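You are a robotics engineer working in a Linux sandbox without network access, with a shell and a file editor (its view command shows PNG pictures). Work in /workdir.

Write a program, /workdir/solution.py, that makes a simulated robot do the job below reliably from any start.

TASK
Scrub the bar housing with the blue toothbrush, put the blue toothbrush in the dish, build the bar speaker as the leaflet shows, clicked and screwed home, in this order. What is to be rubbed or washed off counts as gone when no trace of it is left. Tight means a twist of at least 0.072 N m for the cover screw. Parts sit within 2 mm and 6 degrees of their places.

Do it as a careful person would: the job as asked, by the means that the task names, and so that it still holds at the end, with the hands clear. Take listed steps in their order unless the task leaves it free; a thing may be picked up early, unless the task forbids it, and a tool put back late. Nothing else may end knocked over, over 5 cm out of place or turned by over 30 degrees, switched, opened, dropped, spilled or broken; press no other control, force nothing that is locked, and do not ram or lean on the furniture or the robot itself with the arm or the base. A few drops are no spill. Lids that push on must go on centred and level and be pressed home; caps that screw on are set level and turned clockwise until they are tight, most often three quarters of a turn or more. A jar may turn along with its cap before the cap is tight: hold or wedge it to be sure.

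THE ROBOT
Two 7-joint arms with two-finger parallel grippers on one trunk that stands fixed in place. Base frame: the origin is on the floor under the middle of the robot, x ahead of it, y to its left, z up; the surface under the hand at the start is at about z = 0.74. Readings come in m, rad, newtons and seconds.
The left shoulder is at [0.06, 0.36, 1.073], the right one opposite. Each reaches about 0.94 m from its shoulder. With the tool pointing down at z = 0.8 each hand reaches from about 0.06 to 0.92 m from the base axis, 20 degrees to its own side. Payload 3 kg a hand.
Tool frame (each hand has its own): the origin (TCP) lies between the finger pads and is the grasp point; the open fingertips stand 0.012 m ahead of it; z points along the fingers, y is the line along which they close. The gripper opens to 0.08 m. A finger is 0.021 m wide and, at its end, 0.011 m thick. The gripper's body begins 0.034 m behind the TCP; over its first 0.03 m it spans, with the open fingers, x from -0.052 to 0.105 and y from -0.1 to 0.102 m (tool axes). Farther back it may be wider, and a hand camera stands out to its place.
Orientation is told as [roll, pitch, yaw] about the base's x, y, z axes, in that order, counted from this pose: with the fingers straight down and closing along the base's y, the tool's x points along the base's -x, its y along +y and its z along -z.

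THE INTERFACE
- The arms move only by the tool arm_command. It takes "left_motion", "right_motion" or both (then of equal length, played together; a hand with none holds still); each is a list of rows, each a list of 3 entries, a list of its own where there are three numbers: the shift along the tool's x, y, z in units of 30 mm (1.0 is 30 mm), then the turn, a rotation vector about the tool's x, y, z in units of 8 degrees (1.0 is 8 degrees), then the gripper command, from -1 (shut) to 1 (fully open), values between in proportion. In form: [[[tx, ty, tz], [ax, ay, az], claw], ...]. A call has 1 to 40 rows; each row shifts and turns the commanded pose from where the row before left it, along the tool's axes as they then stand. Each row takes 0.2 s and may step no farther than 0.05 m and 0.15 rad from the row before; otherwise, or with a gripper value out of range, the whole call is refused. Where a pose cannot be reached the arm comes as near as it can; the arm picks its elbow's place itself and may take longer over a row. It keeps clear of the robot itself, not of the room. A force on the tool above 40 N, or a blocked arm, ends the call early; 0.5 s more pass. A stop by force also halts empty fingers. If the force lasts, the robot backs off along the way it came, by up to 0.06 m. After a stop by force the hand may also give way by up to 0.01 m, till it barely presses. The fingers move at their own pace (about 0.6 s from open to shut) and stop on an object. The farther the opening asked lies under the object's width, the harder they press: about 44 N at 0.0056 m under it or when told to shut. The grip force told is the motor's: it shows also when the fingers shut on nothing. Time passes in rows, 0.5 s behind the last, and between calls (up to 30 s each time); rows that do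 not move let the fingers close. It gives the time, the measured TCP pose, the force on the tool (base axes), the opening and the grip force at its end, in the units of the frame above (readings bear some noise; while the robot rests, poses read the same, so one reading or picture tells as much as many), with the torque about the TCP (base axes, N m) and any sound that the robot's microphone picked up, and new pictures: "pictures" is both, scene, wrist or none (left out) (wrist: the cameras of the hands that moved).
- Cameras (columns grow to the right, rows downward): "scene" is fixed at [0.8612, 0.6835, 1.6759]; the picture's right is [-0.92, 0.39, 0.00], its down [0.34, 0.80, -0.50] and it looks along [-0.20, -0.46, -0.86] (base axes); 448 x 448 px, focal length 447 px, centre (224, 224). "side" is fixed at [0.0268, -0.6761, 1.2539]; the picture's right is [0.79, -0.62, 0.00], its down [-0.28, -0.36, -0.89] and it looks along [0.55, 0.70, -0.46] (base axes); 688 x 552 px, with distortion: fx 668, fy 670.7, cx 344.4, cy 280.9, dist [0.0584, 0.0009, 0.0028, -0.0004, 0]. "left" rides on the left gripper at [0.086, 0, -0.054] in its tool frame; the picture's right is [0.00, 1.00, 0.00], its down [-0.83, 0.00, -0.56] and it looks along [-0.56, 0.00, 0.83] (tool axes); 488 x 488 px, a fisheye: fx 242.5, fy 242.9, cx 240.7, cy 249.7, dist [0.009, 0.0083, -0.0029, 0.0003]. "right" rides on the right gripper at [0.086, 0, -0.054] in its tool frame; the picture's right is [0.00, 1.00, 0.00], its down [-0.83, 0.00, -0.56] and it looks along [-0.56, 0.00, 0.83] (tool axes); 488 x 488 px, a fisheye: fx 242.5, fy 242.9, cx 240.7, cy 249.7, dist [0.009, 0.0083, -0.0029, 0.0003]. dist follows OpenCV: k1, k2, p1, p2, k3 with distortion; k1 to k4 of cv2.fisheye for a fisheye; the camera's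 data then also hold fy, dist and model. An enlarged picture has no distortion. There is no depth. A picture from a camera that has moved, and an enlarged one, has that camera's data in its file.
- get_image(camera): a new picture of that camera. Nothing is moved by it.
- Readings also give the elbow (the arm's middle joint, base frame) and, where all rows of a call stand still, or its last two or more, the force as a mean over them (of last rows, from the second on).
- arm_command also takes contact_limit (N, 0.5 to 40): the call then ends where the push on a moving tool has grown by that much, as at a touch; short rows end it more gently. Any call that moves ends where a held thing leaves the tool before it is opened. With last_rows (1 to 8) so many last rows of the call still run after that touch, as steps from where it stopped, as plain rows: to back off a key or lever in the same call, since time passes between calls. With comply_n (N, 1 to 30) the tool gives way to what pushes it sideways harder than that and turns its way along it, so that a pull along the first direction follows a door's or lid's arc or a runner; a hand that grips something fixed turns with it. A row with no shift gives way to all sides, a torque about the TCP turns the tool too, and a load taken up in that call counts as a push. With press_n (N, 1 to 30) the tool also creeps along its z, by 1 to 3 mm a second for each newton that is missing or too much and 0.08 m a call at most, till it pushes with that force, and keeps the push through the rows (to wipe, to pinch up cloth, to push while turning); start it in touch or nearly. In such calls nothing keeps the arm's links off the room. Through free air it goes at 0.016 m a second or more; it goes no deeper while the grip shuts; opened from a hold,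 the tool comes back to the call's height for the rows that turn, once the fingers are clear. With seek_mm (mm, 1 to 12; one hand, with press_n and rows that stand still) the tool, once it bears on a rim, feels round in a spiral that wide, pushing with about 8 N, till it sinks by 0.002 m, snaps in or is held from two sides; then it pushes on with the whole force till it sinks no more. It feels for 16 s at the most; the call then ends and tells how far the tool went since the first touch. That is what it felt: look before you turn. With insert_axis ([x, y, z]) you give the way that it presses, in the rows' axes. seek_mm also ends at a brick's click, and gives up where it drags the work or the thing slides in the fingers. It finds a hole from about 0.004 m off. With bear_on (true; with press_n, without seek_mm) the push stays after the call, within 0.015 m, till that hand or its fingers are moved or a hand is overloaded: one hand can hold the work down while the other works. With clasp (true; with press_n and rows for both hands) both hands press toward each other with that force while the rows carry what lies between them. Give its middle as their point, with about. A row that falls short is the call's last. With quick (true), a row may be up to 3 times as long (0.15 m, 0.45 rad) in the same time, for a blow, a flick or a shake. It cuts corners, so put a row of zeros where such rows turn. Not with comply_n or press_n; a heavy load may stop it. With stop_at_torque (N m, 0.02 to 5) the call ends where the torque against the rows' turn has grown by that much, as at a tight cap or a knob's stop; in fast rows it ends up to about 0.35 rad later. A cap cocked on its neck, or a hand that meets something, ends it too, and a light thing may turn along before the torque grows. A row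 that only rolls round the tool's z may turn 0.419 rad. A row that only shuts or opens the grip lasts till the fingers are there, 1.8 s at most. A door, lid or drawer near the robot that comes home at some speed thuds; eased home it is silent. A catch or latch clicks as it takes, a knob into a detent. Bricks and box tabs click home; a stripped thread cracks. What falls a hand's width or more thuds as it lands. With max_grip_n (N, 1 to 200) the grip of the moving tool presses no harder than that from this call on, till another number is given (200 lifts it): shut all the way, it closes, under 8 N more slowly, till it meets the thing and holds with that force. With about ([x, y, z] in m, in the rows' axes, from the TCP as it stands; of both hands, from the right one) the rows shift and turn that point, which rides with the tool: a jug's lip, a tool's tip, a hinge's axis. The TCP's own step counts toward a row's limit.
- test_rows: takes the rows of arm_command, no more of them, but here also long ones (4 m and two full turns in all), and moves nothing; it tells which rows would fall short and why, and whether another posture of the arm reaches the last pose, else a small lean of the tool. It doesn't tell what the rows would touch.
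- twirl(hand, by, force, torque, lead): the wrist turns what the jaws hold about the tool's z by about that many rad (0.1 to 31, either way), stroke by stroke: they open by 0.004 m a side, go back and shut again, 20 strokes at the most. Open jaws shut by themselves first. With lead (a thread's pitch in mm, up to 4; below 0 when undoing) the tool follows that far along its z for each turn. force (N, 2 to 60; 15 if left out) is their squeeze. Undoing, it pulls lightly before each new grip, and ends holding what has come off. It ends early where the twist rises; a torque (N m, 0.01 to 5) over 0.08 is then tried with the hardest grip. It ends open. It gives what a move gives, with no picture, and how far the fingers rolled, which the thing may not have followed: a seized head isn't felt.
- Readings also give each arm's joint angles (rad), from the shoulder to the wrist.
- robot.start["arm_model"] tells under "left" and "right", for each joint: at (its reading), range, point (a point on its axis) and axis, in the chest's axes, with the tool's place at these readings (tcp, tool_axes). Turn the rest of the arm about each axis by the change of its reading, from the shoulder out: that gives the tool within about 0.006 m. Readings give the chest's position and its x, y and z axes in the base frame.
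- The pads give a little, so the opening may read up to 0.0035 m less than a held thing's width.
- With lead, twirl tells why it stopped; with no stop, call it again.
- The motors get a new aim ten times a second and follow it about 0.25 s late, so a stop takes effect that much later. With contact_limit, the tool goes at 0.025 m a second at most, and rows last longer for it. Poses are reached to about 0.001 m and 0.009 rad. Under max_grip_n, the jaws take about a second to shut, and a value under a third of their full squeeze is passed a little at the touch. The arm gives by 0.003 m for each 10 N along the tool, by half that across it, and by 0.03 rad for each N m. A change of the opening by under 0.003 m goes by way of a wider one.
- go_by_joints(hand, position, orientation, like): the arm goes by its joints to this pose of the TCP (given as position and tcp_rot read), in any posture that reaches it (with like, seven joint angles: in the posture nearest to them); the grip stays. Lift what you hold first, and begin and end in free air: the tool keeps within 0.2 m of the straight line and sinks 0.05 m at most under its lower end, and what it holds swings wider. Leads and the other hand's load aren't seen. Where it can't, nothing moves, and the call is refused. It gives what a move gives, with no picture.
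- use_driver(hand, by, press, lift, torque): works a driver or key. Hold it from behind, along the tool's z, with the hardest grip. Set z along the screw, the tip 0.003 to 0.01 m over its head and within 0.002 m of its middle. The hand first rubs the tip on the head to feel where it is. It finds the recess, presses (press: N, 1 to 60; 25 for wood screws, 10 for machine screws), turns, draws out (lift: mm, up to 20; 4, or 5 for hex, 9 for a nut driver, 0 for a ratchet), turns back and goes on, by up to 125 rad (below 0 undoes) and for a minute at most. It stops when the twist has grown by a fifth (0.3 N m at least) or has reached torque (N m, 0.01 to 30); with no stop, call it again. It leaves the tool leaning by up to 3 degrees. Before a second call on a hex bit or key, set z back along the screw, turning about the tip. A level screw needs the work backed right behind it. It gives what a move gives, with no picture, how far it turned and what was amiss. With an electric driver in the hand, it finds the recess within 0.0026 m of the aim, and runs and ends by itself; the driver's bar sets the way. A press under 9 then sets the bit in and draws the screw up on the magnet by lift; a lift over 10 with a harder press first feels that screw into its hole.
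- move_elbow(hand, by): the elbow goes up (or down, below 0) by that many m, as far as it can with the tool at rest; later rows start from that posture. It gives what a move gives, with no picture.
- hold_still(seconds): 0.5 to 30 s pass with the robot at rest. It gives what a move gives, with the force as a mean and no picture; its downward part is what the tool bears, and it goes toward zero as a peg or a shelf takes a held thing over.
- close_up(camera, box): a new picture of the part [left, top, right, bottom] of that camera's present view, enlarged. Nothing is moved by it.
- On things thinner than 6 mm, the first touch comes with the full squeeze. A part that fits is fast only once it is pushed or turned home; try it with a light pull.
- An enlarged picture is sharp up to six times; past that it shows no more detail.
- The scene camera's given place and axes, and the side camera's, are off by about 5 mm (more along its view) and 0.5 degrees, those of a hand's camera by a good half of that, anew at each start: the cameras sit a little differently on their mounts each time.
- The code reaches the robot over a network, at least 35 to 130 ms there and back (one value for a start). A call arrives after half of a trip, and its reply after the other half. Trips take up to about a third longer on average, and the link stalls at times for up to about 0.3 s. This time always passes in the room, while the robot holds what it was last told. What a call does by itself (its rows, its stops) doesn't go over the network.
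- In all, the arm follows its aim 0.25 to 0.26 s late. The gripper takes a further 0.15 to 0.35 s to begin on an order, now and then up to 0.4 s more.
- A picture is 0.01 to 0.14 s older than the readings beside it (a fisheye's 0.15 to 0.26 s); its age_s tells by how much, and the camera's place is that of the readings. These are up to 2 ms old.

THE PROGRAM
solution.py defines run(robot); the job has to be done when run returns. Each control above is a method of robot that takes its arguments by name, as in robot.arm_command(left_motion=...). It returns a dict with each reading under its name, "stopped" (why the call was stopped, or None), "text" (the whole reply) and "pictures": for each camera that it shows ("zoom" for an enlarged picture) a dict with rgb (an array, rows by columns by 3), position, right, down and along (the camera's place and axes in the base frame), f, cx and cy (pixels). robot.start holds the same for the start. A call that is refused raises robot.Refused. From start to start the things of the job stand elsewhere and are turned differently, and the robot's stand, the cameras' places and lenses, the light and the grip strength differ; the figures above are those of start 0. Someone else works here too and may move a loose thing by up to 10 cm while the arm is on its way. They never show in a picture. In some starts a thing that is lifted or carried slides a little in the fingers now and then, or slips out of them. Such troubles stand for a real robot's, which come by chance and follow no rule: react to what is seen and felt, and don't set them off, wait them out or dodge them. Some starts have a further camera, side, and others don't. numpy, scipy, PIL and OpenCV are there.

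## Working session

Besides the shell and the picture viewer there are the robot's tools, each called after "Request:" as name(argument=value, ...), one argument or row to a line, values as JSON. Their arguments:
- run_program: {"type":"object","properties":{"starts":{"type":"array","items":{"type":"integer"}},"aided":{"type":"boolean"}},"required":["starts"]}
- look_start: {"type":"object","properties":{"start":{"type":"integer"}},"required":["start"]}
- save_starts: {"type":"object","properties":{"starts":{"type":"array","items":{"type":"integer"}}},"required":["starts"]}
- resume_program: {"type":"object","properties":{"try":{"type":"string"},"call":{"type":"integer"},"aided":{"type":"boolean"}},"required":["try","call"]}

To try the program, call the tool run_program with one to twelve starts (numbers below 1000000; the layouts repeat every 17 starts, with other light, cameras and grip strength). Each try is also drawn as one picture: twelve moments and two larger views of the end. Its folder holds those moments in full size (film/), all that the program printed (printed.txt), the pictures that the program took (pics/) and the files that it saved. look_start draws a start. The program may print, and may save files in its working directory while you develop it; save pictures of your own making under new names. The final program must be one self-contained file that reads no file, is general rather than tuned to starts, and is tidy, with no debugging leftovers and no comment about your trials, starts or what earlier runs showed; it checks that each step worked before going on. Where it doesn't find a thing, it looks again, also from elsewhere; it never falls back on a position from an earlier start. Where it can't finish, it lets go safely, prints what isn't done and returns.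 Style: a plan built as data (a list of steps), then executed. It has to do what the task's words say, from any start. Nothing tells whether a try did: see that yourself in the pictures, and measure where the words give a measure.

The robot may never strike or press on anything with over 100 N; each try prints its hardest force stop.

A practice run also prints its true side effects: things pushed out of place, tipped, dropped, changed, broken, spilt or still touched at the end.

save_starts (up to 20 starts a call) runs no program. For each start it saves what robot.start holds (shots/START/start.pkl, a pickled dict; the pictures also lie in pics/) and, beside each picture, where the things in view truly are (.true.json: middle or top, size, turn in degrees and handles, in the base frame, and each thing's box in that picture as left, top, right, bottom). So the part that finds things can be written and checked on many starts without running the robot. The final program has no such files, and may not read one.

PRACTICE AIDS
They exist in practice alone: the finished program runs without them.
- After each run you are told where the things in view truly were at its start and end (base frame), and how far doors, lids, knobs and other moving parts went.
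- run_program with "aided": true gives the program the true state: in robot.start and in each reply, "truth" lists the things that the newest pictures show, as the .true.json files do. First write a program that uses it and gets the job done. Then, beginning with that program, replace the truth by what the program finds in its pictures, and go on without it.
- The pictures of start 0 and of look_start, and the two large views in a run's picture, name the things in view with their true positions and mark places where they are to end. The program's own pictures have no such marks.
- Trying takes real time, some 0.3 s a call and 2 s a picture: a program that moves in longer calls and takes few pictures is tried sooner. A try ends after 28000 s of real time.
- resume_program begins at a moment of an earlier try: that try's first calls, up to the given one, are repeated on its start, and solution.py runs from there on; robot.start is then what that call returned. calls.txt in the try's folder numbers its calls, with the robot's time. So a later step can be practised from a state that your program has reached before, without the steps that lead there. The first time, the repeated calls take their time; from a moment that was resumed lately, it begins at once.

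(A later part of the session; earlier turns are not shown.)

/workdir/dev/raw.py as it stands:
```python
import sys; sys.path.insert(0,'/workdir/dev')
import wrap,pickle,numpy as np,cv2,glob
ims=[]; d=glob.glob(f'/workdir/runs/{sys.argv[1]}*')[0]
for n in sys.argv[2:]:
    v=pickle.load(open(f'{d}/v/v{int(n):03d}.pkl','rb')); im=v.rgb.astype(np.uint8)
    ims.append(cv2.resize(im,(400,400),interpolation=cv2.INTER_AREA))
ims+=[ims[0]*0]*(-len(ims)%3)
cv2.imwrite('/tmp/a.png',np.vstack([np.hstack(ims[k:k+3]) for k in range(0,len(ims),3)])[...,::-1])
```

```bash
cd /workdir; for s in 31 29 25 26 30; do echo "== $s"; grep -E "STEP|SETBACK|sits|heard" runs/067_start$s/log.txt | sed 's/ \. arm.*heard/heard/' | cut -c1-110; done
```

```text
== 31
   0    0    0 STEP 0 look around
  67  142  645 STEP 16 fit the cover
 102  223  738   sits True [-0.9 -0.7  0.4  0.   0.  -0.1] clicked False
 102  223  738 STEP 19 fit the screw
 259  533 1226   sits True [ 0.4  0.4 -0.5 -0.1  0.2  0. ] clicked False
 259  533 1226 STEP 20 fit the screw
 288  580 1277   sits True [ 0.4  0.6 -0.3 -0.1  0.2 -0. ] clicked False
 288  580 1277 STEP 21 fit the screw
 298  602 1298 SETBACK a finger met something beside the screw
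 327  648 1346   sits True [ 0.5  0.4 -0.5 -0.1 -0.  -0. ] clicked False
 327  648 1346 STEP 22 fit the screw
== 29
   0    0    0 STEP 0 look around
  65  135  652 STEP 7 fit the main board
  96  219  738   sits True [ 0.3 -0.4  0.6 -0.   0.3  0.3] clicked False
  96  219  738 STEP 16 fit the cover
 134  278  831   sits True [-0.8 -0.5  0.3 -0.1  0.  -0.1] clicked False
 134  278  832 STEP 17 fit the rubber foot
 156  325  894   heard: snap
 165  336  908   sits True [ 0.  -0.1 -0.3 -0.6 -0.3  0. ] clicked True
 165  336  908 STEP 18 fit the rubber foot
 218  426 1063 SETBACK the rubber foot does not go home
 275  523 1235 SETBACK the rubber foot does not go home
 332  629 1392 SETBACK the rubber foot does not go home
 389  728 1606 SETBACK the rubber foot does not go home
 446  834 1859 SETBACK the rubber foot does not go home
== 25
   0    0    0 STEP 0 look around
  66  133  643 STEP 7 fit the main board
  99  216  732   sits True [ 0.3 -0.5  0.7 -0.1  0.3  0.1] clicked False
  99  216  732 STEP 10 fit the blue plug
 118  255  786   heard: snap
 130  269  805   sits True [0.3 0.3 0.6 0.1 0.1 0.8] clicked True
 130  269  805 STEP 16 fit the cover
 165  327  901   sits True [ 1.3 -1.4  0.5  0.1  0.  -0. ] clicked False
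 165  327  901 STEP 17 fit the rubber foot
 184  365  948   heard: snap
 193  376  965   sits True [ 0.1 -0.3 -0.7 -0.7 -0.2 -0. ] clicked True
 193  376  965 STEP 18 fit the rubber foot
 245  459 1122 SETBACK the rubber foot does not go home
 303  556 1288 SETBACK the rubber foot does not go home
 361  659 1446 SETBACK the rubber foot does not go home
 422  760 1665 SETBACK the rubber foot does not go home
 479  862 1904 SETBACK the rubber foot does not go home
== 26
   0    0    0 STEP 0 look around
  64  134  655 STEP 4 fit the battery
  95  224  748   sits True [-0.   0.8 -0.1 -0.  -0.2 -0.1] clicked False
  95  224  748 STEP 7 fit the main board
 125  272  817   sits True [-0.3  0.2  0.6  0.1  0.1  0.2] clicked False
 125  272  817 STEP 10 fit the blue plug
 374  869 1743 SETBACK the right arm did not get through: out of reach
 388  905 1800 SETBACK the right arm did not get through: out of reach
 403  944 1859 SETBACK the right arm did not get through: out of reach
== 30
   0    0    0 STEP 0 look around
  64  136  666 STEP 11 fit the clamp
  82  196  724   heard: snap
  92  209  741   sits True [-0.  -0.1  0.5 -0.1  0.1 -0.1] clicked True
  92  209  741 STEP 12 fit the clamp
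 110  239  784   heard: snap
 119  250  801   sits True [ 0.  -0.1  0.6 -0.2 -0.1 -0. ] clicked True
 119  250  801 STEP 16 fit the cover
 154  310  892   sits True [ 0.1 -0.5  0.2 -0.  -0.1 -0.3] clicked False
 154  310  892 STEP 17 fit the rubber foot
 173  353  943   heard: snap
 182  365  958   sits True [ 0.2 -0.2 -0.3 -0.6 -0.3 -0. ] clicked True
 182  365  958 STEP 18 fit the rubber foot
 193  391  990 SETBACK a finger met something beside the rubber foot
 204  415 1023 SETBACK a finger met something beside the rubber foot
 215  438 1052 SETBACK a finger met something beside the rubber foot
 231  477 1103 SETBACK a finger met something beside the rubber foot
 242  507 1138 SETBACK a finger met something beside the rubber foot
 253  532 1171 SETBACK a finger met something beside the rubber foot
 253  532 1171 STEP 19 fit the screw
 282  578 1231   sits True [ 0.2 -0.2 -0.  -0.1  0.2  0. ] clicked False
 282  578 1231 STEP 20 fit the screw
 312  624 1282   sits True [-0.1  0.2 -0.5 -0.1  0.1  0. ] clicked False
 312  624 1282 STEP 21 fit the screw
 340  674 1334   sits True [ 0.2 -0.1 -0.5 -0.1 -0.1 -0. ] clicked False
 340  674 1334 STEP 22 fit the screw
 351  709 1373 SETBACK the screw is no longer where it was seen
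 403  814 1510   sits True [-0.8  0.1 -0.1 -0.  -0.2  0. ] clicked False
```

```bash
cd /workdir; awk '$1>=238 && $1<=307' runs/067_start24/log.txt | grep -E "fit|use|sits|pic" | grep -v "  pic" | cut -c1-200; awk '$1>=290 && $1<=296' runs/067_start24/log.txt | cut -c1-150|grep ' \. '; awk '$1>=284 && $1<=307' runs/067_start24/log.txt | grep pic
```

```text
 240  470 1060   fit electric driver [ 475.  -110.7   55.3    0.1   -0.4    0.1] d [ 0.2  0.7  0.4  0.1 -0.1  0.1] e0.71 c0.61 o1.00 n2937  v052 v053
 240  470 1060   fit screw [ 474.6 -110.3   32.9   -0.4    0.2  -15.3] d [ 0.6  0.8  0.  -0.4  0.  -0. ] e0.68 c0.77 o1.00 n286  v052
 243  504 1114    . use r 0 [ 473.3 -109.6  231.1] [-0.5  0.1 90.4] F [-0.6  0.4 -2.5] o41.9 q14,-3,17  stopped: the force on the tool passed its limit at 40 N (the readings are from after the stop); 
 250  513 1132   fit cover [513.6  70.4  31.2   0.1  -0.   -0.3] d [ 0.3 -0.   0.  -0.  -0.   0. ] e0.57 c0.94 o1.00 n4242  v054 v055
 250  513 1133   fit screw [ 474.8 -110.2   28.     0.1    0.1   -0.3] d [ 0.7  0.3 -0.   0.   0.1 -0. ] e0.66 c0.83 o1.00 n645  v054 v055
 250  513 1133   sits True [ 0.7  0.3 -0.   0.   0.1 -0. ] clicked False
 256  522 1150   fit electric driver [475.7 250.7  55.8  -0.2   0.2  45.3] d [ 0.2 -0.3  1.1 -0.2 -0.1  0.1] e0.73 c0.57 o1.00 n3014  v056 v057
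 256  522 1150   fit screw [476.3 252.1  33.3   0.   -0.4 134.7] d [ 0.9  0.4 -0.   0.   0.4 -0. ] e0.72 c0.78 o1.00 n282  v056
 259  567 1232    . use r 0 [475.5 251.4 226.3] [  0.6   0.2 135.1] F [ 0.3 -0.3 -2.3] o41.9 q37,44,27  stopped: the force on the tool passed its limit at 40 N (the readings are from after the stop); 
 268  579 1253   fit cover [513.   67.7  31.2   0.1  -0.   -0.2] d [-0.6 -2.6 -0.  -0.  -0.   0.2] e0.62 c0.81 o1.00 n3777  v058 v059
 268  579 1253   fit screw [475.1 249.6  28.   -0.1   0.   -0.2] d [ 0.2  0.7 -0.4 -0.1  0.   0. ] e0.62 c0.88 o1.00 n575  v058 v059
 268  579 1253   sits True [ 0.2  0.7 -0.4 -0.1  0.   0. ] clicked False
 274  589 1267   fit electric driver [ 549.7 -114.6   58.8   -0.2    0.3   -0.4] d [-0.4 -0.5  4.3 -0.2  0.1 -0.3] e0.73 c0.53 o1.00 n3009  v060 v061
 274  589 1268   fit screw [ 551.8 -112.8   33.2   -0.3    0.1  -45.2] d [ 0.7  0.5  0.  -0.2  0.4 -0. ] e0.71 c0.81 o1.00 n302  v060
 277  621 1307    . use r 0 [ 550.6 -114.3  225.2] [-0.4 -0.7 90.4] F [ 0.   0.  -3.8] o41.9 q34,8,-8  stopped: the force on the tool passed its limit at 40 N (the readings are from after the stop); t
 284  630 1322   fit cover [514.7  67.1  31.2   0.1  -0.   -0.4] d [ 1.8 -0.6  0.  -0.  -0.  -0.2] e0.35 c0.86 o1.00 n4395  v062 v063
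 284  630 1322   fit screw [ 552.3 -113.3   28.    -0.     0.    -0.4] d [ 0.2  0.8 -0.1 -0.1  0.   0. ] e0.38 c0.85 o1.00 n645  v062 v063
 284  630 1322   sits True [ 0.2  0.8 -0.1 -0.1  0.   0. ] clicked False
 290  638 1335   fit electric driver [553.7 247.7  55.4  -0.2  -0.    0.2] d [-0.1 -0.1 -0.  -0.   0.   0. ] e0.73 c0.55 o1.00 n2975  v064 v065
 290  638 1335   fit screw [555.  248.7  33.5   0.3   0.1  89.6] d [ 0.5  0.3  0.  -0.2  0.3 -0. ] e0.64 c0.74 o1.00 n268  v064
 293  673 1381    . use r 0 [553.6 245.9 225.7] [-0.3 -0.9 90.4] F [ 0.  -0.3 -4.3] o41.9 q50,52,2  turned: 0.0 stopped: the bit climbs out: the screw is home, or wants a harder push
 300  682 1399   fit cover [513.   67.3  31.2   0.1  -0.   -0.8] d [-1.8  0.2  0.   0.  -0.  -0.4] e0.41 c0.89 o1.00 n4190  v066 v067
 300  682 1399   fit screw [554.2 249.7  37.1   2.3  -2.5  -0.8] d [ 0.4  1.9  8.7  2.2 -2.6 -0. ] e0.60 c0.74 o0.80 n630  v066 v067
 307  696 1421   fit cover [509.8  69.8  31.2   0.1  -0.   -0.7] d [-3.1  2.5  0.   0.  -0.   0.1] e0.30 c0.94 o1.00 n3732 BAD v068 v069
 307  696 1421   fit screw [552.9 249.4  36.9  -1.4   1.1  -0.8] d [-0.9  1.5  8.5 -1.5  1.1  0. ] e0.51 c0.73 o0.80 n635  v068 v069
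 307  696 1421   sits False [-0.9  1.5  8.5 -1.5  1.1  0. ] clicked False
 291  640 1336    . arm r 2 [554.7 248.7 240.6] [-0.1  0.  90.3] F [-0.1 -0.7 -3.7] o41.9 q50,54,1 
 292  641 1338    . arm r 2 [555.4 250.1 237.6] [-0.1 -0.1 90.3] F [ 0.3 -0.6 -3.1] o41.9 q50,54,1 
 293  673 1381    . use r 0 [553.6 245.9 225.7] [-0.3 -0.9 90.4] F [ 0.  -0.3 -4.3] o41.9 q50,52,2  turned: 0.0 stopped: the bit climbs out: the screw
 294  674 1383    . arm r 1 [553.9 246.  240.5] [-0.4 -0.9 90.4] F [ 0.   0.7 -3.6] o41.9 q50,51,2 
 295  676 1388    . arm r 9 [554.7 192.2 252.3] [ -0.1 -27.1  90.7] F [ 0.2 -0.3 -4. ] o41.9 q34,31,14 
 284  630 1321   pic v063 right
 288  637 1331   pic v064 right
 290  638 1334   pic v065 right
 297  678 1391   pic v066 right
 300  682 1399   pic v067 right
 303  689 1409   pic v068 right
 307  696 1421   pic v069 right
```

```bash
cd /workdir; python3 dev/raw.py 067_start24 60 62 63 64 66 67; for s in 17 24 27; do grep " use " runs/050_start$s/log.txt | cut -c1-180 | head -12; done
```

```text
 830 1745 2622    . use r 0 [ 473.2 -110.9  229.9] [ -0.7   0.1 104.9] F [ 0.2 -0.1 -4.8] o42.1 q4,-4,28  turned: 0.0 stopped: the bit climbs out: the screw is home, or wants a har
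 844 1793 2720    . use r 0 [475.2 249.3 231. ] [ -0.8   0.7 164.9] F [-0.9  0.1 -2.8] o41.7 q32,44,35  stopped: the force on the tool passed its limit at 40 N (the readings are fr
 858 1844 2814    . use r 0 [ 548.6 -112.   230.8] [ -1.    0.6 119.4] F [-0.1 -0.1 -3.5] o41.7 q3,7,24  turned: 0.0 stopped: the bit climbs out: the screw is home, or wants a hard
 872 1890 2892    . use r 0 [552.8 248.5 231.1] [ -0.6   0.7 164.3] F [ 0.5 -0.1 -2.3] o41.8 q35,56,31  stopped: the force on the tool passed its limit at 40 N (the readings are fr
2649 6318 9087    . use r 0 [ 481.7 -108.8  227.2] [ 2.3  0.8 90.6] F [-0.3  0.3 -3.6] o41.9 q16,-0,15  stopped: the force on the tool passed its limit at 40 N (the readings are fr
2663 6408 9358    . use r 0 [480.5 252.4 237.3] [  1.2   0.1 164.9] F [ 0.2 -0.7 -2.5] o41.9 q38,45,27  turned: 0.0 stopped: the bit has found no recess
2683 6519 9708    . use r 0 [489.3 263.2 226.4] [  -0.3   -1.5 -135.7] F [ 0.1 -0.3 -3. ] o41.9 q36,51,33  turned: 0.0 stopped: the bit has found no recess
2703 6633 10035    . use r 0 [476.8 255.7 226.4] [-1.4  2.6  0. ] F [ 0.6  0.3 -3.3] o41.9 q54,44,2  turned: 0.0 stopped: the bit has found no recess
2723 6761 10416    . use r 0 [475.6 268.1 226.1] [   4.1   -0.4 -135.3] F [ 0.7  1.1 -3. ] o41.9 q39,49,29  turned: 0.0 stopped: the bit has found no recess
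2743 6870 10813    . use r 0 [470.7 244.1 226.3] [ -3.    4.4 180. ] F [-0.3  0.  -2.6] o41.9 q34,39,29  turned: 0.0 stopped: the bit has found no recess
2757 6967 11090    . use r 0 [ 553.6 -107.6  226.8] [  0.8   3.3 120.1] F [-0.4  0.  -3.2] o41.9 q14,9,15  turned: 0.0 stopped: the bit has found no recess
2777 7073 11407    . use r 0 [ 545.4 -106.1  226.4] [  1.6   0.3 -44.8] F [ 1.2 -0.6 -2.9] o41.9 q27,7,1  turned: 0.0 stopped: the bit has found no recess
2791 7149 11635    . use r 0 [480.2 252.9 226.6] [ 0.8  1.5 45.4] F [ 0.5  0.5 -3.8] o41.9 q48,43,10  stopped: the force on the tool passed its limit at 40 N (the readings are from
2811 7255 11961    . use r 0 [554.3 255.8 226.6] [   0.2    0.4 -135.3] F [-0.8  0.3 -3.1] o41.9 q36,60,33  turned: 0.0 stopped: the bit has found no recess
2831 7371 12191    . use r 0 [556.  253.1 225.9] [  1.6   0.4 135.8] F [-0.1  0.3 -2.9] o41.9 q43,61,21  turned: 0.0 stopped: the bit has found no recess
2851 7431 12393    . use r 0 [553.5 252.  214.7] [   0.    -0.3 -134.5] F [-0.9 -0.3 -5.1] o41.9 q38,58,27  turned: 0.0 stopped: the bit climbs out: the screw is home, or wants a h
 858 1720 2694    . use r 0 [ 371.5 -113.2  226.6] [ -1.1   0.5 134.9] F [ 0.   0.1 -4. ] o41.8 q29,-18,10  stopped: the force on the tool passed its limit at 40 N (the readings ar
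 872 1811 2874    . use r 0 [377.  250.8 227. ] [ -0.7   2.5 119.9] F [-0.3 -0.4 -2.7] o41.8 q43,33,24  turned: 0.0 stopped: the bit has found no recess
 892 1912 3110    . use r 0 [378.7 250.9 227.2] [  -0.9    2.6 -135.2] F [-0.4  0.3 -4. ] o41.8 q27,37,44  turned: 0.0 stopped: the bit has found no recess
 912 1983 3226    . use r 0 [372.2 249.9 227.4] [ 0.  -2.6  0.7] F [-0.9  1.1 -3.4] o41.7 q52,30,14  stopped: the force on the tool passed its limit at 40 N (the readings are from 
 926 2081 3437    . use r 0 [ 458.8 -111.8  227.5] [  0.2  -1.2 165. ] F [ 0.6  0.5 -3.5] o42.0 q-6,-5,38  turned: 0.0 stopped: the bit has found no recess
 946 2188 3674    . use r 0 [444.1 248.9 227.9] [ 0.2 -2.2 15.1] F [-0.3  0.  -2.5] o42.0 q-80,-55,117  turned: 0.0 stopped: the bit has found no recess
 966 2248 3775    . use r 0 [447.9 253.4 227.2] [-1.2 -3.1  0.3] F [ 0.5  0.9 -3.3] o42.0 q-84,-52,123  stopped: the force on the tool passed its limit at 40 N (the readings are fr
```

View /tmp/a.png

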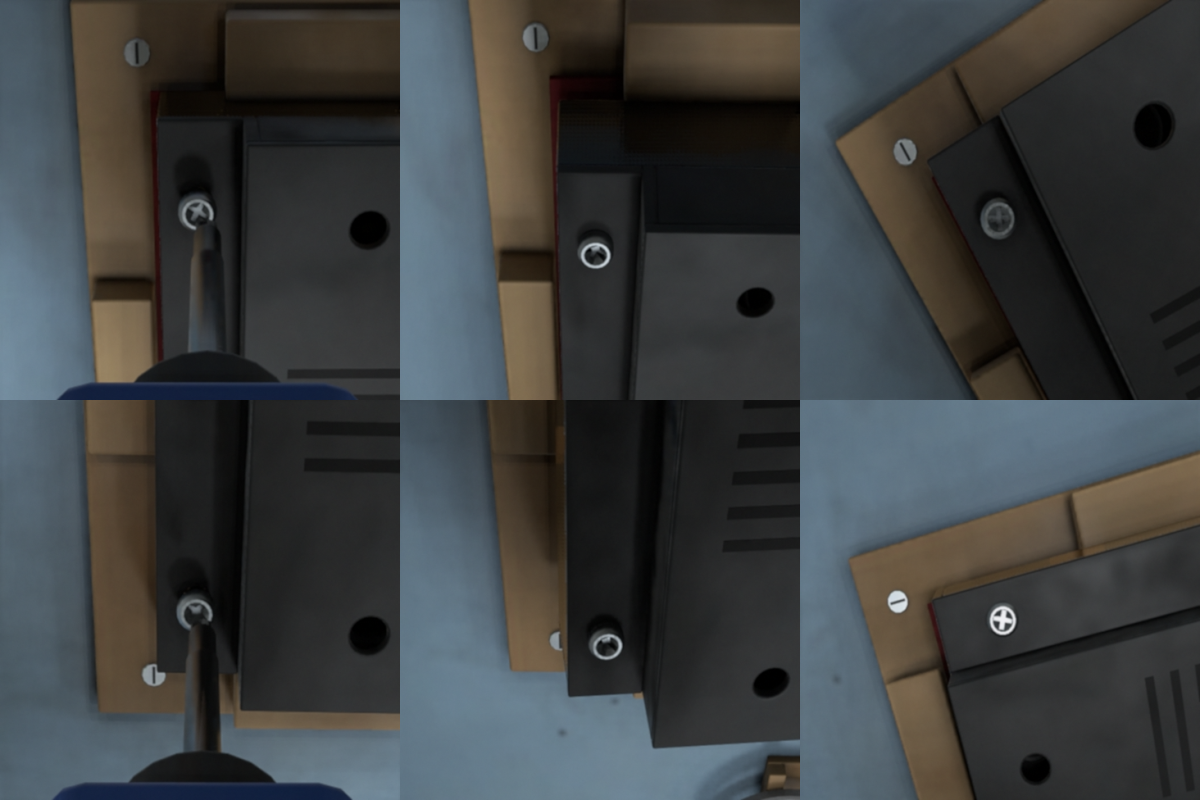

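```bash
cd /workdir; wc -l src/*; cat src/8_job.py
```

```text
   182 src/1_geometry.py
   211 src/2_things.py
    53 src/3_relief.py
   444 src/4_vision.py
   225 src/5_arms.py
   143 src/6_plans.py
   363 src/7_bench.py
   374 src/8_job.py
  1995 total
# ---------------------------------------------------------------------------------------------------------------------
# The job

BRISTLES = np.array([0, -94, -2])  # the foremost tips, in the brush's frame
BRUSH_SLOPE = 57  # at which the floor's push and its drag balance about the pads
STROKE = [(-25, 3), (-25, 3), (-25, -2.2), (-25, -2.2), (-8, -2.2), (8, -2.2), (25, -2.2), (26, 4)]  # ahead and up
SCREW_SET, SCREW_HOME = 2.3, -3.0  # the height of a screw's tip in the cover's frame
SCREW_HEAD = (0, 0, 13.8)
TIGHT = 30  # the cost of a grasp with little room
EIGHTHS = range(0, 360, 45)
DRIVER_TURNS = np.array([pose(yaw=way) @ pose(roll=lean) @ pose(yaw=yaw - way) for lean in (0, 2, 4, 6, 9, 13, 18)
                         for way in EIGHTHS[:8 if lean else 1] for yaw in EIGHTHS])
HAND_TURNS = np.array([pose(pitch=-lean) @ pose(yaw=yaw) @ DOWN for lean in (0, 20) for yaw in EIGHTHS])
IN_DISH = tuple((pose(x, y, 12 + z + 1.6 * slope, -slope, roll) @ pose(z=-12, yaw=turn),
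                 (y - x) / 10 + abs(roll) / 8 + (z + 1.6 * slope) / 2 + turn / 90)
                for x, y, z, roll, slope, turn in product((0, -10, -19), (0, 13), (2, 7, 13, 20, 28, 36, 45, 55),
                                                          (12, 0, -12, -19, -26, -33, -40), (0, 8, 16), (0, 180)))


class Job(Bench):
    """The steps of the job. Each may be tried again after a setback, and goes on from the state that it finds."""

    def __init__(self, robot):
        super().__init__(robot)
        self.at_work = None  # the thing that the present step has begun with
        self.unchecked = None  # the arm, the part and the place of an insertion that is yet to be looked at
        self.stain = None  # the points of the housing's floor that were dirty at first
        self.bouts = []  # the tracks that are yet to be rubbed
        self.driver_axes = None  # of the electric driver as it stood, in the tool block's frame

    def arm_with(self, kind):
        return next((arm for arm in (self.left, self.right) if arm.load and arm.load.kind is kind), None)

    def holding(self, kind, goals):
        """The arm that holds a thing of this kind, which is picked up first if need be."""
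        if arm := self.arm_with(kind):
            return arm
        self.return_driver()
        for _ in range(5):
            if not (self.at_work and self.at_work.views):
                self.at_work = self.find(kind, self.at_work)
            if arm := self.take(self.at_work, goals):
                return arm
            if not (self.set_aside(self.at_work) or self.rake_out()):
                print(f"neither hand can take the {kind.name} as it lies")
                self.unfit.append(self.at_work)
                self.at_work = None
        raise Setback(f"neither hand can bring the {kind.name} to its place")

    def dirt(self, views, contrast):
        """The points of the housing's floor, in its frame, that are yellower than the rest by the contrast."""
        housing = self.one(HOUSING)
        grid = around((0, 0), (40, 170), 1)
        points = grid.places(FLOOR + 0.2)
        bare = Relief([Body(HOUSING, pose())], grid, 0).under(points, 3) < FLOOR + 1
        bare &= np.hypot(points[..., 0], np.abs(points[..., 1]) - 118) > 28
        placed, stained = carried(housing.pose, points[bare]), np.zeros(grid.size, np.uint8)
        for view in views:
            shown = view.shows(placed, self.bodies)
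            if shown.sum() > 300:
                tint = sample(blurred(view.tint, 2), view.project(placed)[0][:, None])[:, 0]
                yellow = tint[:, 0] - tint[:, 1]
                stained[bare] |= shown & (yellow > np.quantile(yellow[shown], 0.4) + contrast)
        return points[cv2.morphologyEx(stained, cv2.MORPH_OPEN, grid.disc(2)) > 0]

    def brush_pose(self, y):
        """The brush across the housing, head down and toward the robot, with its foremost bristles on the floor."""
        return self.one(HOUSING).pose @ pose(0, y, FLOOR, BRUSH_SLOPE, 0, -90) @ frame(-BRISTLES)

    def rub(self, arm, y):
        """One bout of strokes across the floor. Only those with the head leading press: the others would turn the
        brush in the fingers."""
        goal, ahead = self.brush_pose(y), -self.one(HOUSING).pose[:3, 0]
        if slant(goal @ inv(arm.hold)) > 66:
            self.put_back(arm)
            raise Setback("the toothbrush has turned too far in the fingers")
        self.travel(arm, raised(goal, 30) @ inv(arm.hold))
        self.check_hold(arm, arm.picture(carried(arm.load.pose, (0, -20, 12)), 130))
        tool = arm.line_up(goal @ inv(arm.hold), carried(arm.hold, BRISTLES))
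        if arm.feel_down(raised(tool, 5), 5) or not arm.feel_down(raised(tool, -6), 1, 2):
            arm.rise(20)
            raise Setback("the bristles do not meet the floor where they should")
        arm.follow([frame(ahead * far + UP * high) @ arm.aim for far, high in [(0, 4), *STROKE * 12, (0, 20)]])

    def look_for_dirt(self, y, contrast):
        point = carried(self.one(HOUSING).pose, (0, y, FLOOR))
        views = [self.look(self.right, point, 150, 180, yaw, 25) for yaw in (60, -60)]
        self.refit(self.one(HOUSING), views)
        return self.dirt(views, contrast)

    def plan_bouts(self, dirt):
        """The tracks to rub: twice each half of the stain in which there is dirt."""
        middle = np.median(self.stain[:, 1])
        self.bouts = [middle + 9 * side for side in SIGNS if (side * (dirt[:, 1] - middle) > -3).any()] * 2

    def find_stain(self):
        dirt = self.dirt(self.one(HOUSING).views, 0.15)
        if len(dirt) < 100:
            dirt = np.vstack([self.look_for_dirt(y, 0.1) for y in (-70, 70)])
        if not len(dirt):
            raise Setback("no dirt is to be seen in the housing")
        self.stain = dirt[(np.abs(dirt - np.median(dirt, axis=0)) < (33, 24, 1)).all(1)]
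        self.plan_bouts(self.stain)

    def scrub(self):
        y = np.median(self.stain[:, 1])
        while self.bouts:
            self.rub(self.holding(BRUSH, Goals(self.brush_pose(y)[None], np.zeros(1))), self.bouts[0])
            del self.bouts[0]
        dirt = self.look_for_dirt(y, 0.06)
        dirt = dirt[norm(dirt[:, None] - self.stain, axis=2).min(1) < 2]
        if len(dirt):
            self.plan_bouts(dirt)
            raise Setback("some dirt is left")

    def lay_in_dish(self):
        seat, dish = Seat(BRUSH, DISH, (0, 0, 4), leeway=IN_DISH), self.find(DISH)
        arm = self.holding(BRUSH, seat.goals(dish))
        brush = arm.load
        arm.feel_down(self.hover(arm, seat, dish) @ inv(arm.hold), 4, 2)
        self.let_go(arm)
        brush.pose, dish = dish.pose, self.find(DISH)
        grid = around(dish.middle, 130, 1)
        maps, _ = mosaic(dish.views, ["blue"], grid, TABLE + 12, [])
        within = (np.abs(carried(inv(dish.pose), grid.places())[..., :2]) < (31, 115)).all(-1)
        if (maps["blue"][within] > 0.5).sum() < 150:
            raise Setback("the toothbrush is not in the dish")

    def hover(self, arm, seat, base):
        """Hold the load just over its seat and measure both; returns the pose that it is to have."""
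        goal = inv(base.pose) @ self.best_goal(arm, seat.goals(base))
        tool = base.pose @ goal @ inv(arm.hold)
        self.travel(arm, raised(tool, self.lack(arm, tool, 6, 6)))
        view = arm.picture(arm.load.pose[:3, 3], np.clip(2 * arm.load.shape.radius + 50, 90, 150))
        if not self.check_hold(arm, view) and not self.veer:
            raise Setback(f"the {seat.kind.name} does not sit in the fingers as it should")
        if not self.refit(base, [view]) and base.kind is DISH:
            raise Setback("the dish is no longer where it was seen")
        return base.pose @ goal

    def insert(self, arm, seat, base):
        """Bring the load into its seat and push it home; returns its place on the base."""
        for _ in range(3):
            goal = self.hover(arm, seat, base)
            tool, arm.clicked = arm.line_up(goal @ inv(arm.hold), arm.hold[:3, 3]), False
            if not arm.feel_down(raised(tool, max(self.lack(arm, tool, 1.5, 2), 2)), 3):
                arm.feel_down(raised(tool, -3 - seat.drop))
            for effort in range(4):
                down = (arm.load.pose - goal)[2, 3] < seat.slack
                if arm.clicked or (down and not seat.clicks and (effort or not seat.push)):
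                    return inv(base.pose) @ raised(goal, -seat.drop)
                if not seat.push or effort == 3:
                    break
                arm.press(seat.push + 4 * effort * down, **({"seek_mm": 3} if effort and not down else {}))
            arm.ease()
            arm.rise(10)
        raise Setback(f"the {seat.kind.name} does not go home")

    def sits(self, arm, part, base, place, play, slack=1.8):
        """Look whether the part is at this place of the base, and note where it is."""
        tilt, round_ = min(40 / part.shape.radius, 1), part.kind.turns == 24
        for turn in (0, 100):
            part.pose = base.pose @ place
            views = self.examine(arm, part, turn)
            self.refit(base, views)
            part.pose = base.pose @ place
            guesses = [Guess(part, (1.2, 1.2, 0.5, tilt, tilt, 0 if round_ else 1.5)),
                       Guess(part, (4, 4, 4, 6 * tilt, 6 * tilt, 0 if round_ else 5), odds=0.8)]
            fit = measure(guesses, views, self.without(part, arm.load))
            miss, high = change_between(part.pose, fit.body.pose), (fit.body.corners - part.corners)[:, 2].max()
            if fit.good:
                part.pose, part.views = fit.body.pose, tuple(views[::-1])
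                if norm(miss[:2]) < play and high < slack and norm(miss[3:]) < 5.5:
                    return True
        return False

    def mount(self, seat):
        base = self.one(seat.base)
        if not self.unchecked:
            arm = self.holding(seat.kind, seat.goals(base))
            try:
                self.unchecked = arm, arm.load, self.insert(arm, seat, base)
            except Setback:
                if arm.load:
                    self.put_back(arm)
                raise
        arm, part, place = self.unchecked
        if arm.load:
            self.let_go(arm)
        seen, self.unchecked = self.sits(arm, part, base, place, seat.play), None
        if not (arm.clicked if seat.clicks else seen):
            raise Setback(f"the {seat.kind.name} does not sit in its place")
        self.mounted.append(part)

    def measure_housing(self):
        housing = self.one(HOUSING)
        if not self.refit(housing, self.examine(self.left, housing), (1.5, 1.5, 0, 0, 0, 0.5)):
            raise Setback("the housing is no longer where it was seen")

    def take_driver(self):
        if self.right.load:
            return
        tool, stand = self.one(ELECTRIC_DRIVER), self.one(TOOL_BLOCK)
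        tool.views = [self.look(self.right, tool.pose[:3, 3] + UP * 150, 230, yaw=yaw, lean=30) for yaw in (-60, 30)]
        self.refit(stand, tool.views, (2, 2, 0, 0, 0, 1))
        hole = stand.pose @ frame(DRIVER_HOLE)
        fit = measure([Guess(replace(tool, pose=hole @ pose(yaw=yaw)), (0.7, 0.7, 0.5, 1.5, 1.5, 8), hole,
                             odds=0.85 if yaw else 1) for yaw in (0, 90, 180, 270)], tool.views, self.without(tool))
        if not fit.good:
            raise Setback("the electric driver is not in its block")
        tool.pose = fit.body.pose
        self.driver_axes = levelled(inv(stand.pose) @ tool.pose, UP)[:3, :3]
        if self.take(tool, Goals(tool.pose[None], np.zeros(1))) is not self.right:
            raise Setback("the right hand cannot take the electric driver")

    def driver_pose(self, site, *tips):
        """The easiest pose of the driver with its tip at the first point and room to go to the others; or None."""
        arm = self.right
        paths = np.array([frame(tip) @ DRIVER_TURNS @ inv(arm.hold) for tip in tips])
        sight = carried(paths[0], np.linspace(arm.hold[:3, 3], MOUNT[:3, 3], 30)[1:])
        costs = 2 * angle_between(DRIVER_TURNS[:, :3, 2], UP) + 3 * (site.bench.headroom(sight, 4) < 0)
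        costs += np.abs(arm.posture(paths[0])[2] - arm.posture(arm.tool)[2]) / 200 + arm.strain(paths).max(0)
        for tools in paths:
            if (free := np.isfinite(costs)).any():
                costs[free] += site.cost(arm, tools[free], arm.opening)
                costs[free] += tightness(site.close, arm.tips(tools[free]), **FINGER_ROOM)
        if np.isfinite(costs.min()):
            return frame(tips[0]) @ DRIVER_TURNS[costs.argmin()]

    def bring_bit(self, goal, height):
        """Hold the driver that high over this pose and measure how it sits; returns a close picture of the place."""
        arm = self.right
        self.travel(arm, raised(goal, height) @ inv(arm.hold))
        views = [arm.picture(goal[:3, 3], 70), arm.picture(carried(arm.load.pose, (0, 0, 130)), 130)]
        fit = measure([Guess(arm.load, (2, 0.4, 2.5, 0.7, 2.5, 1), arm.tool @ pose(z=8))], views, [])
        if not fit.good:
            raise Setback("the electric driver does not sit in the fingers as it should")
        arm.load.pose, arm.hold = fit.body.pose, inv(arm.tool) @ fit.body.pose
        return views[0]

    def drive(self, screw):
        """Set the bit on a screw that stands in its hole, and run the driver."""
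        arm, head = self.right, carried(screw.pose, SCREW_HEAD)
        goal = self.driver_pose(Site(self.without(screw, arm.load), head, self.litter), head)
        if goal is None:
            raise Setback("the electric driver cannot get at the screw")
        fit = measure([Guess(screw, (1, 1, 0.1, 2, 2, 0))], [self.bring_bit(goal, 8)], self.without(screw))
        goal[:3, 3] = carried((fit.body if fit.good else screw).pose, SCREW_HEAD)
        arm.follow([arm.line_up(raised(goal, 5) @ inv(arm.hold), arm.hold[:3, 3])], rest=1)
        arm.call("use_driver", hand=arm.name, by=125, press=10, lift=4, torque=0.2)
        arm.aim, missed = arm.tool, "no recess" in arm.reading["text"]
        arm.rise(15)
        if missed:
            raise Setback("the bit has not found the screw's recess")

    def tighten(self, place):
        cover = self.one(COVER)
        screw = min((body for body in self.mounted if body.kind is SCREW),
                    key=lambda body: norm(body.middle - carried(cover.pose, (*place, 0))))
        self.take_driver()
        self.drive(screw)
        if not self.sits(self.right, screw, cover, pose(*place, SCREW_HOME), 2, 1):
            raise Setback("the screw is not home")

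    def ways_out(self, body, stroke):
        """The directions in which a stroke brings the body nearer to a place with room for the hand, best first."""
        clutter, relief = self.clutter(body), Relief(self.without(body), BENCH)
        passable = clutter.under(BENCH.places(), body.shape.radius) < body.corners[:, 2].min() + 2
        far = np.full(BENCH.size, 1e4, np.float32)
        for place in around(body.middle, 360, 30).places(TABLE + 20).reshape(-1, 3):
            tools = frame(place) @ HAND_TURNS
            if passable[BENCH.index(place)] and len(tools := tools[np.isfinite(self.right.strain(tools))]):
                roomy = relief.headroom(self.right.bulk(tools), 15) > 0
                far[BENCH.index(place)] = 40 * (len(HAND_TURNS) - roomy.sum())
        for _ in range(90):
            far = np.where(passable, np.minimum(far, cv2.erode(far, BENCH.disc(6)) + 6), far)
        far = np.minimum(far, cv2.erode(far, BENCH.disc(body.shape.radius + 6)) + 60)
        ways = unit(circle(20, 0))[1:]
        paths = body.middle + ways[:, None] * np.linspace(0, stroke, 8)[:, None]
        core = (carried(body.pose, body.shape.skin[0][::20]) - body.middle) * (0.7, 0.7, 1)
        free = (relief.headroom(paths[..., None, :] + core) > -1.5).all(1)
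        left = far[BENCH.index(paths[:, 3:])].mean(1)
        return [ways[k] for k in np.argsort(left) if free[k] and left[k] < min(far[BENCH.index(body.middle)], 1e3) + 5]

    def shove(self, body):
        """Push the body a little way with the driver's bit; returns whether there was a way to."""
        arm, floor, stroke = self.right, body.corners[:, 2].min(), max(2 * body.shape.radius, 25)
        site = Site(self.without(body, arm.load), body.middle, self.litter)
        for way in self.ways_out(body, stroke):
            behind = body.middle - way * np.arange(100)[:, None]
            start = np.r_[behind[np.argmax(body.gap(behind) > 7), :2], floor + 2.5]
            goal = self.driver_pose(site, *(start + way * length for length in np.linspace(0, stroke + 4, 3)))
            if goal is not None:
                self.bring_bit(goal, 25)
                arm.feel_down(arm.line_up(goal @ inv(arm.hold), arm.hold[:3, 3]), 4)
                arm.feel_down(frame(way * (stroke + 4)) @ arm.aim, 4, 4)
                arm.follow([frame(-4 * way) @ arm.aim, frame(30 * UP - 4 * way) @ arm.aim])
                body.pose = frame(way * stroke) @ body.pose
                return True
        return False

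    def rake_out(self):
        """Shove the thing at work out of its corner until a hand can get at it; returns whether one can."""
        self.take_driver()
        for _ in range(16):
            tool, body = self.right.load, self.at_work
            tool.pose = self.right.origin  # what counts is the room with the driver back in its block
            choice = self.choose_grasp(body, Goals(body.pose[None], np.zeros(1)), [])
            if (choice and choice[1].cost < TIGHT) or not self.shove(body):
                break
            self.at_work = self.inspect(body, 45) or self.find(body.kind)
        self.return_driver()
        return bool(choice)

    def return_driver(self):
        if arm := self.arm_with(ELECTRIC_DRIVER):
            seat = Seat(ELECTRIC_DRIVER, TOOL_BLOCK, DRIVER_HOLE, slack=5, leeway=[(frame(axes=self.driver_axes), 0)])
            self.insert(arm, seat, self.one(TOOL_BLOCK))
            self.let_go(arm)

    def hands_clear(self):
        for arm in (self.left, self.right):
            if arm.load:
                self.put_back(arm)
            self.park(arm)


def mounting(kind, base, *places, **how):
    return [(f"fit the {kind.name}", Job.mount, Seat(kind, base, place, **how)) for place in places]


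PLAN = [
    ("look around", Job.look_around),
    ("find the dirt", Job.find_stain),
    ("scrub the housing", Job.scrub),
    ("put the toothbrush in the dish", Job.lay_in_dish),
    *mounting(BATTERY, HOUSING, (0, 56, FLOOR)),
    *mounting(GASKET, HOUSING, (0, 118, FLOOR), (0, -118, FLOOR), push=0, drop=11.5, play=1.7),
    *mounting(BOARD, HOUSING, (0, 0, 25.6)),
    *mounting(DRIVER, HOUSING, (0, 118, 17.7), (0, -118, 17.7), play=1.7),
    *mounting(PLUG, BOARD, (11, -8, 3), push=12, clicks=True, drop=1.5),
    *mounting(CLAMP, HOUSING, (0, 118, 30.8), (0, -118, 30.8), push=6, clicks=True),
    *mounting(TUBE, HOUSING, (0, 181, FLOOR), (0, -181, FLOOR), push=10),
    ("measure the housing", Job.measure_housing),
    *mounting(COVER, HOUSING, (0, 0, 31.1), push=6),
    *mounting(FOOT, COVER, (0, 181, 22.3), (0, -181, 22.3), push=10, clicks=True),
    *mounting(SCREW, COVER, *((*place, SCREW_SET) for place in SCREW_PLACES), push=2),
    *(("tighten a cover screw", Job.tighten, place) for place in SCREW_PLACES),
    ("put the electric driver back", Job.return_driver),
    ("take the hands clear", Job.hands_clear),
]


def carry_out(job, name, action, *arguments):
    """Do one step of the plan, with further tries after setbacks; returns whether it is done."""
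    job.at_work, job.unchecked, job.shunned = None, None, []
    for job.veer in (0, 60, -60, 120, -120, 30):
        job.unfit = []
        try:
            action(job, *arguments)
            return True
        except Setback as setback:
            print(f"{name}: {setback}")
    return False


def run(robot):
    job = Job(robot)
    for number, step in enumerate(PLAN):
        if not carry_out(job, *step):
            carry_out(job, *PLAN[-1])
            print("Not done:", "; ".join(name for name, *_ in PLAN[number:-1]))
            return
    print("The job is done.")
```

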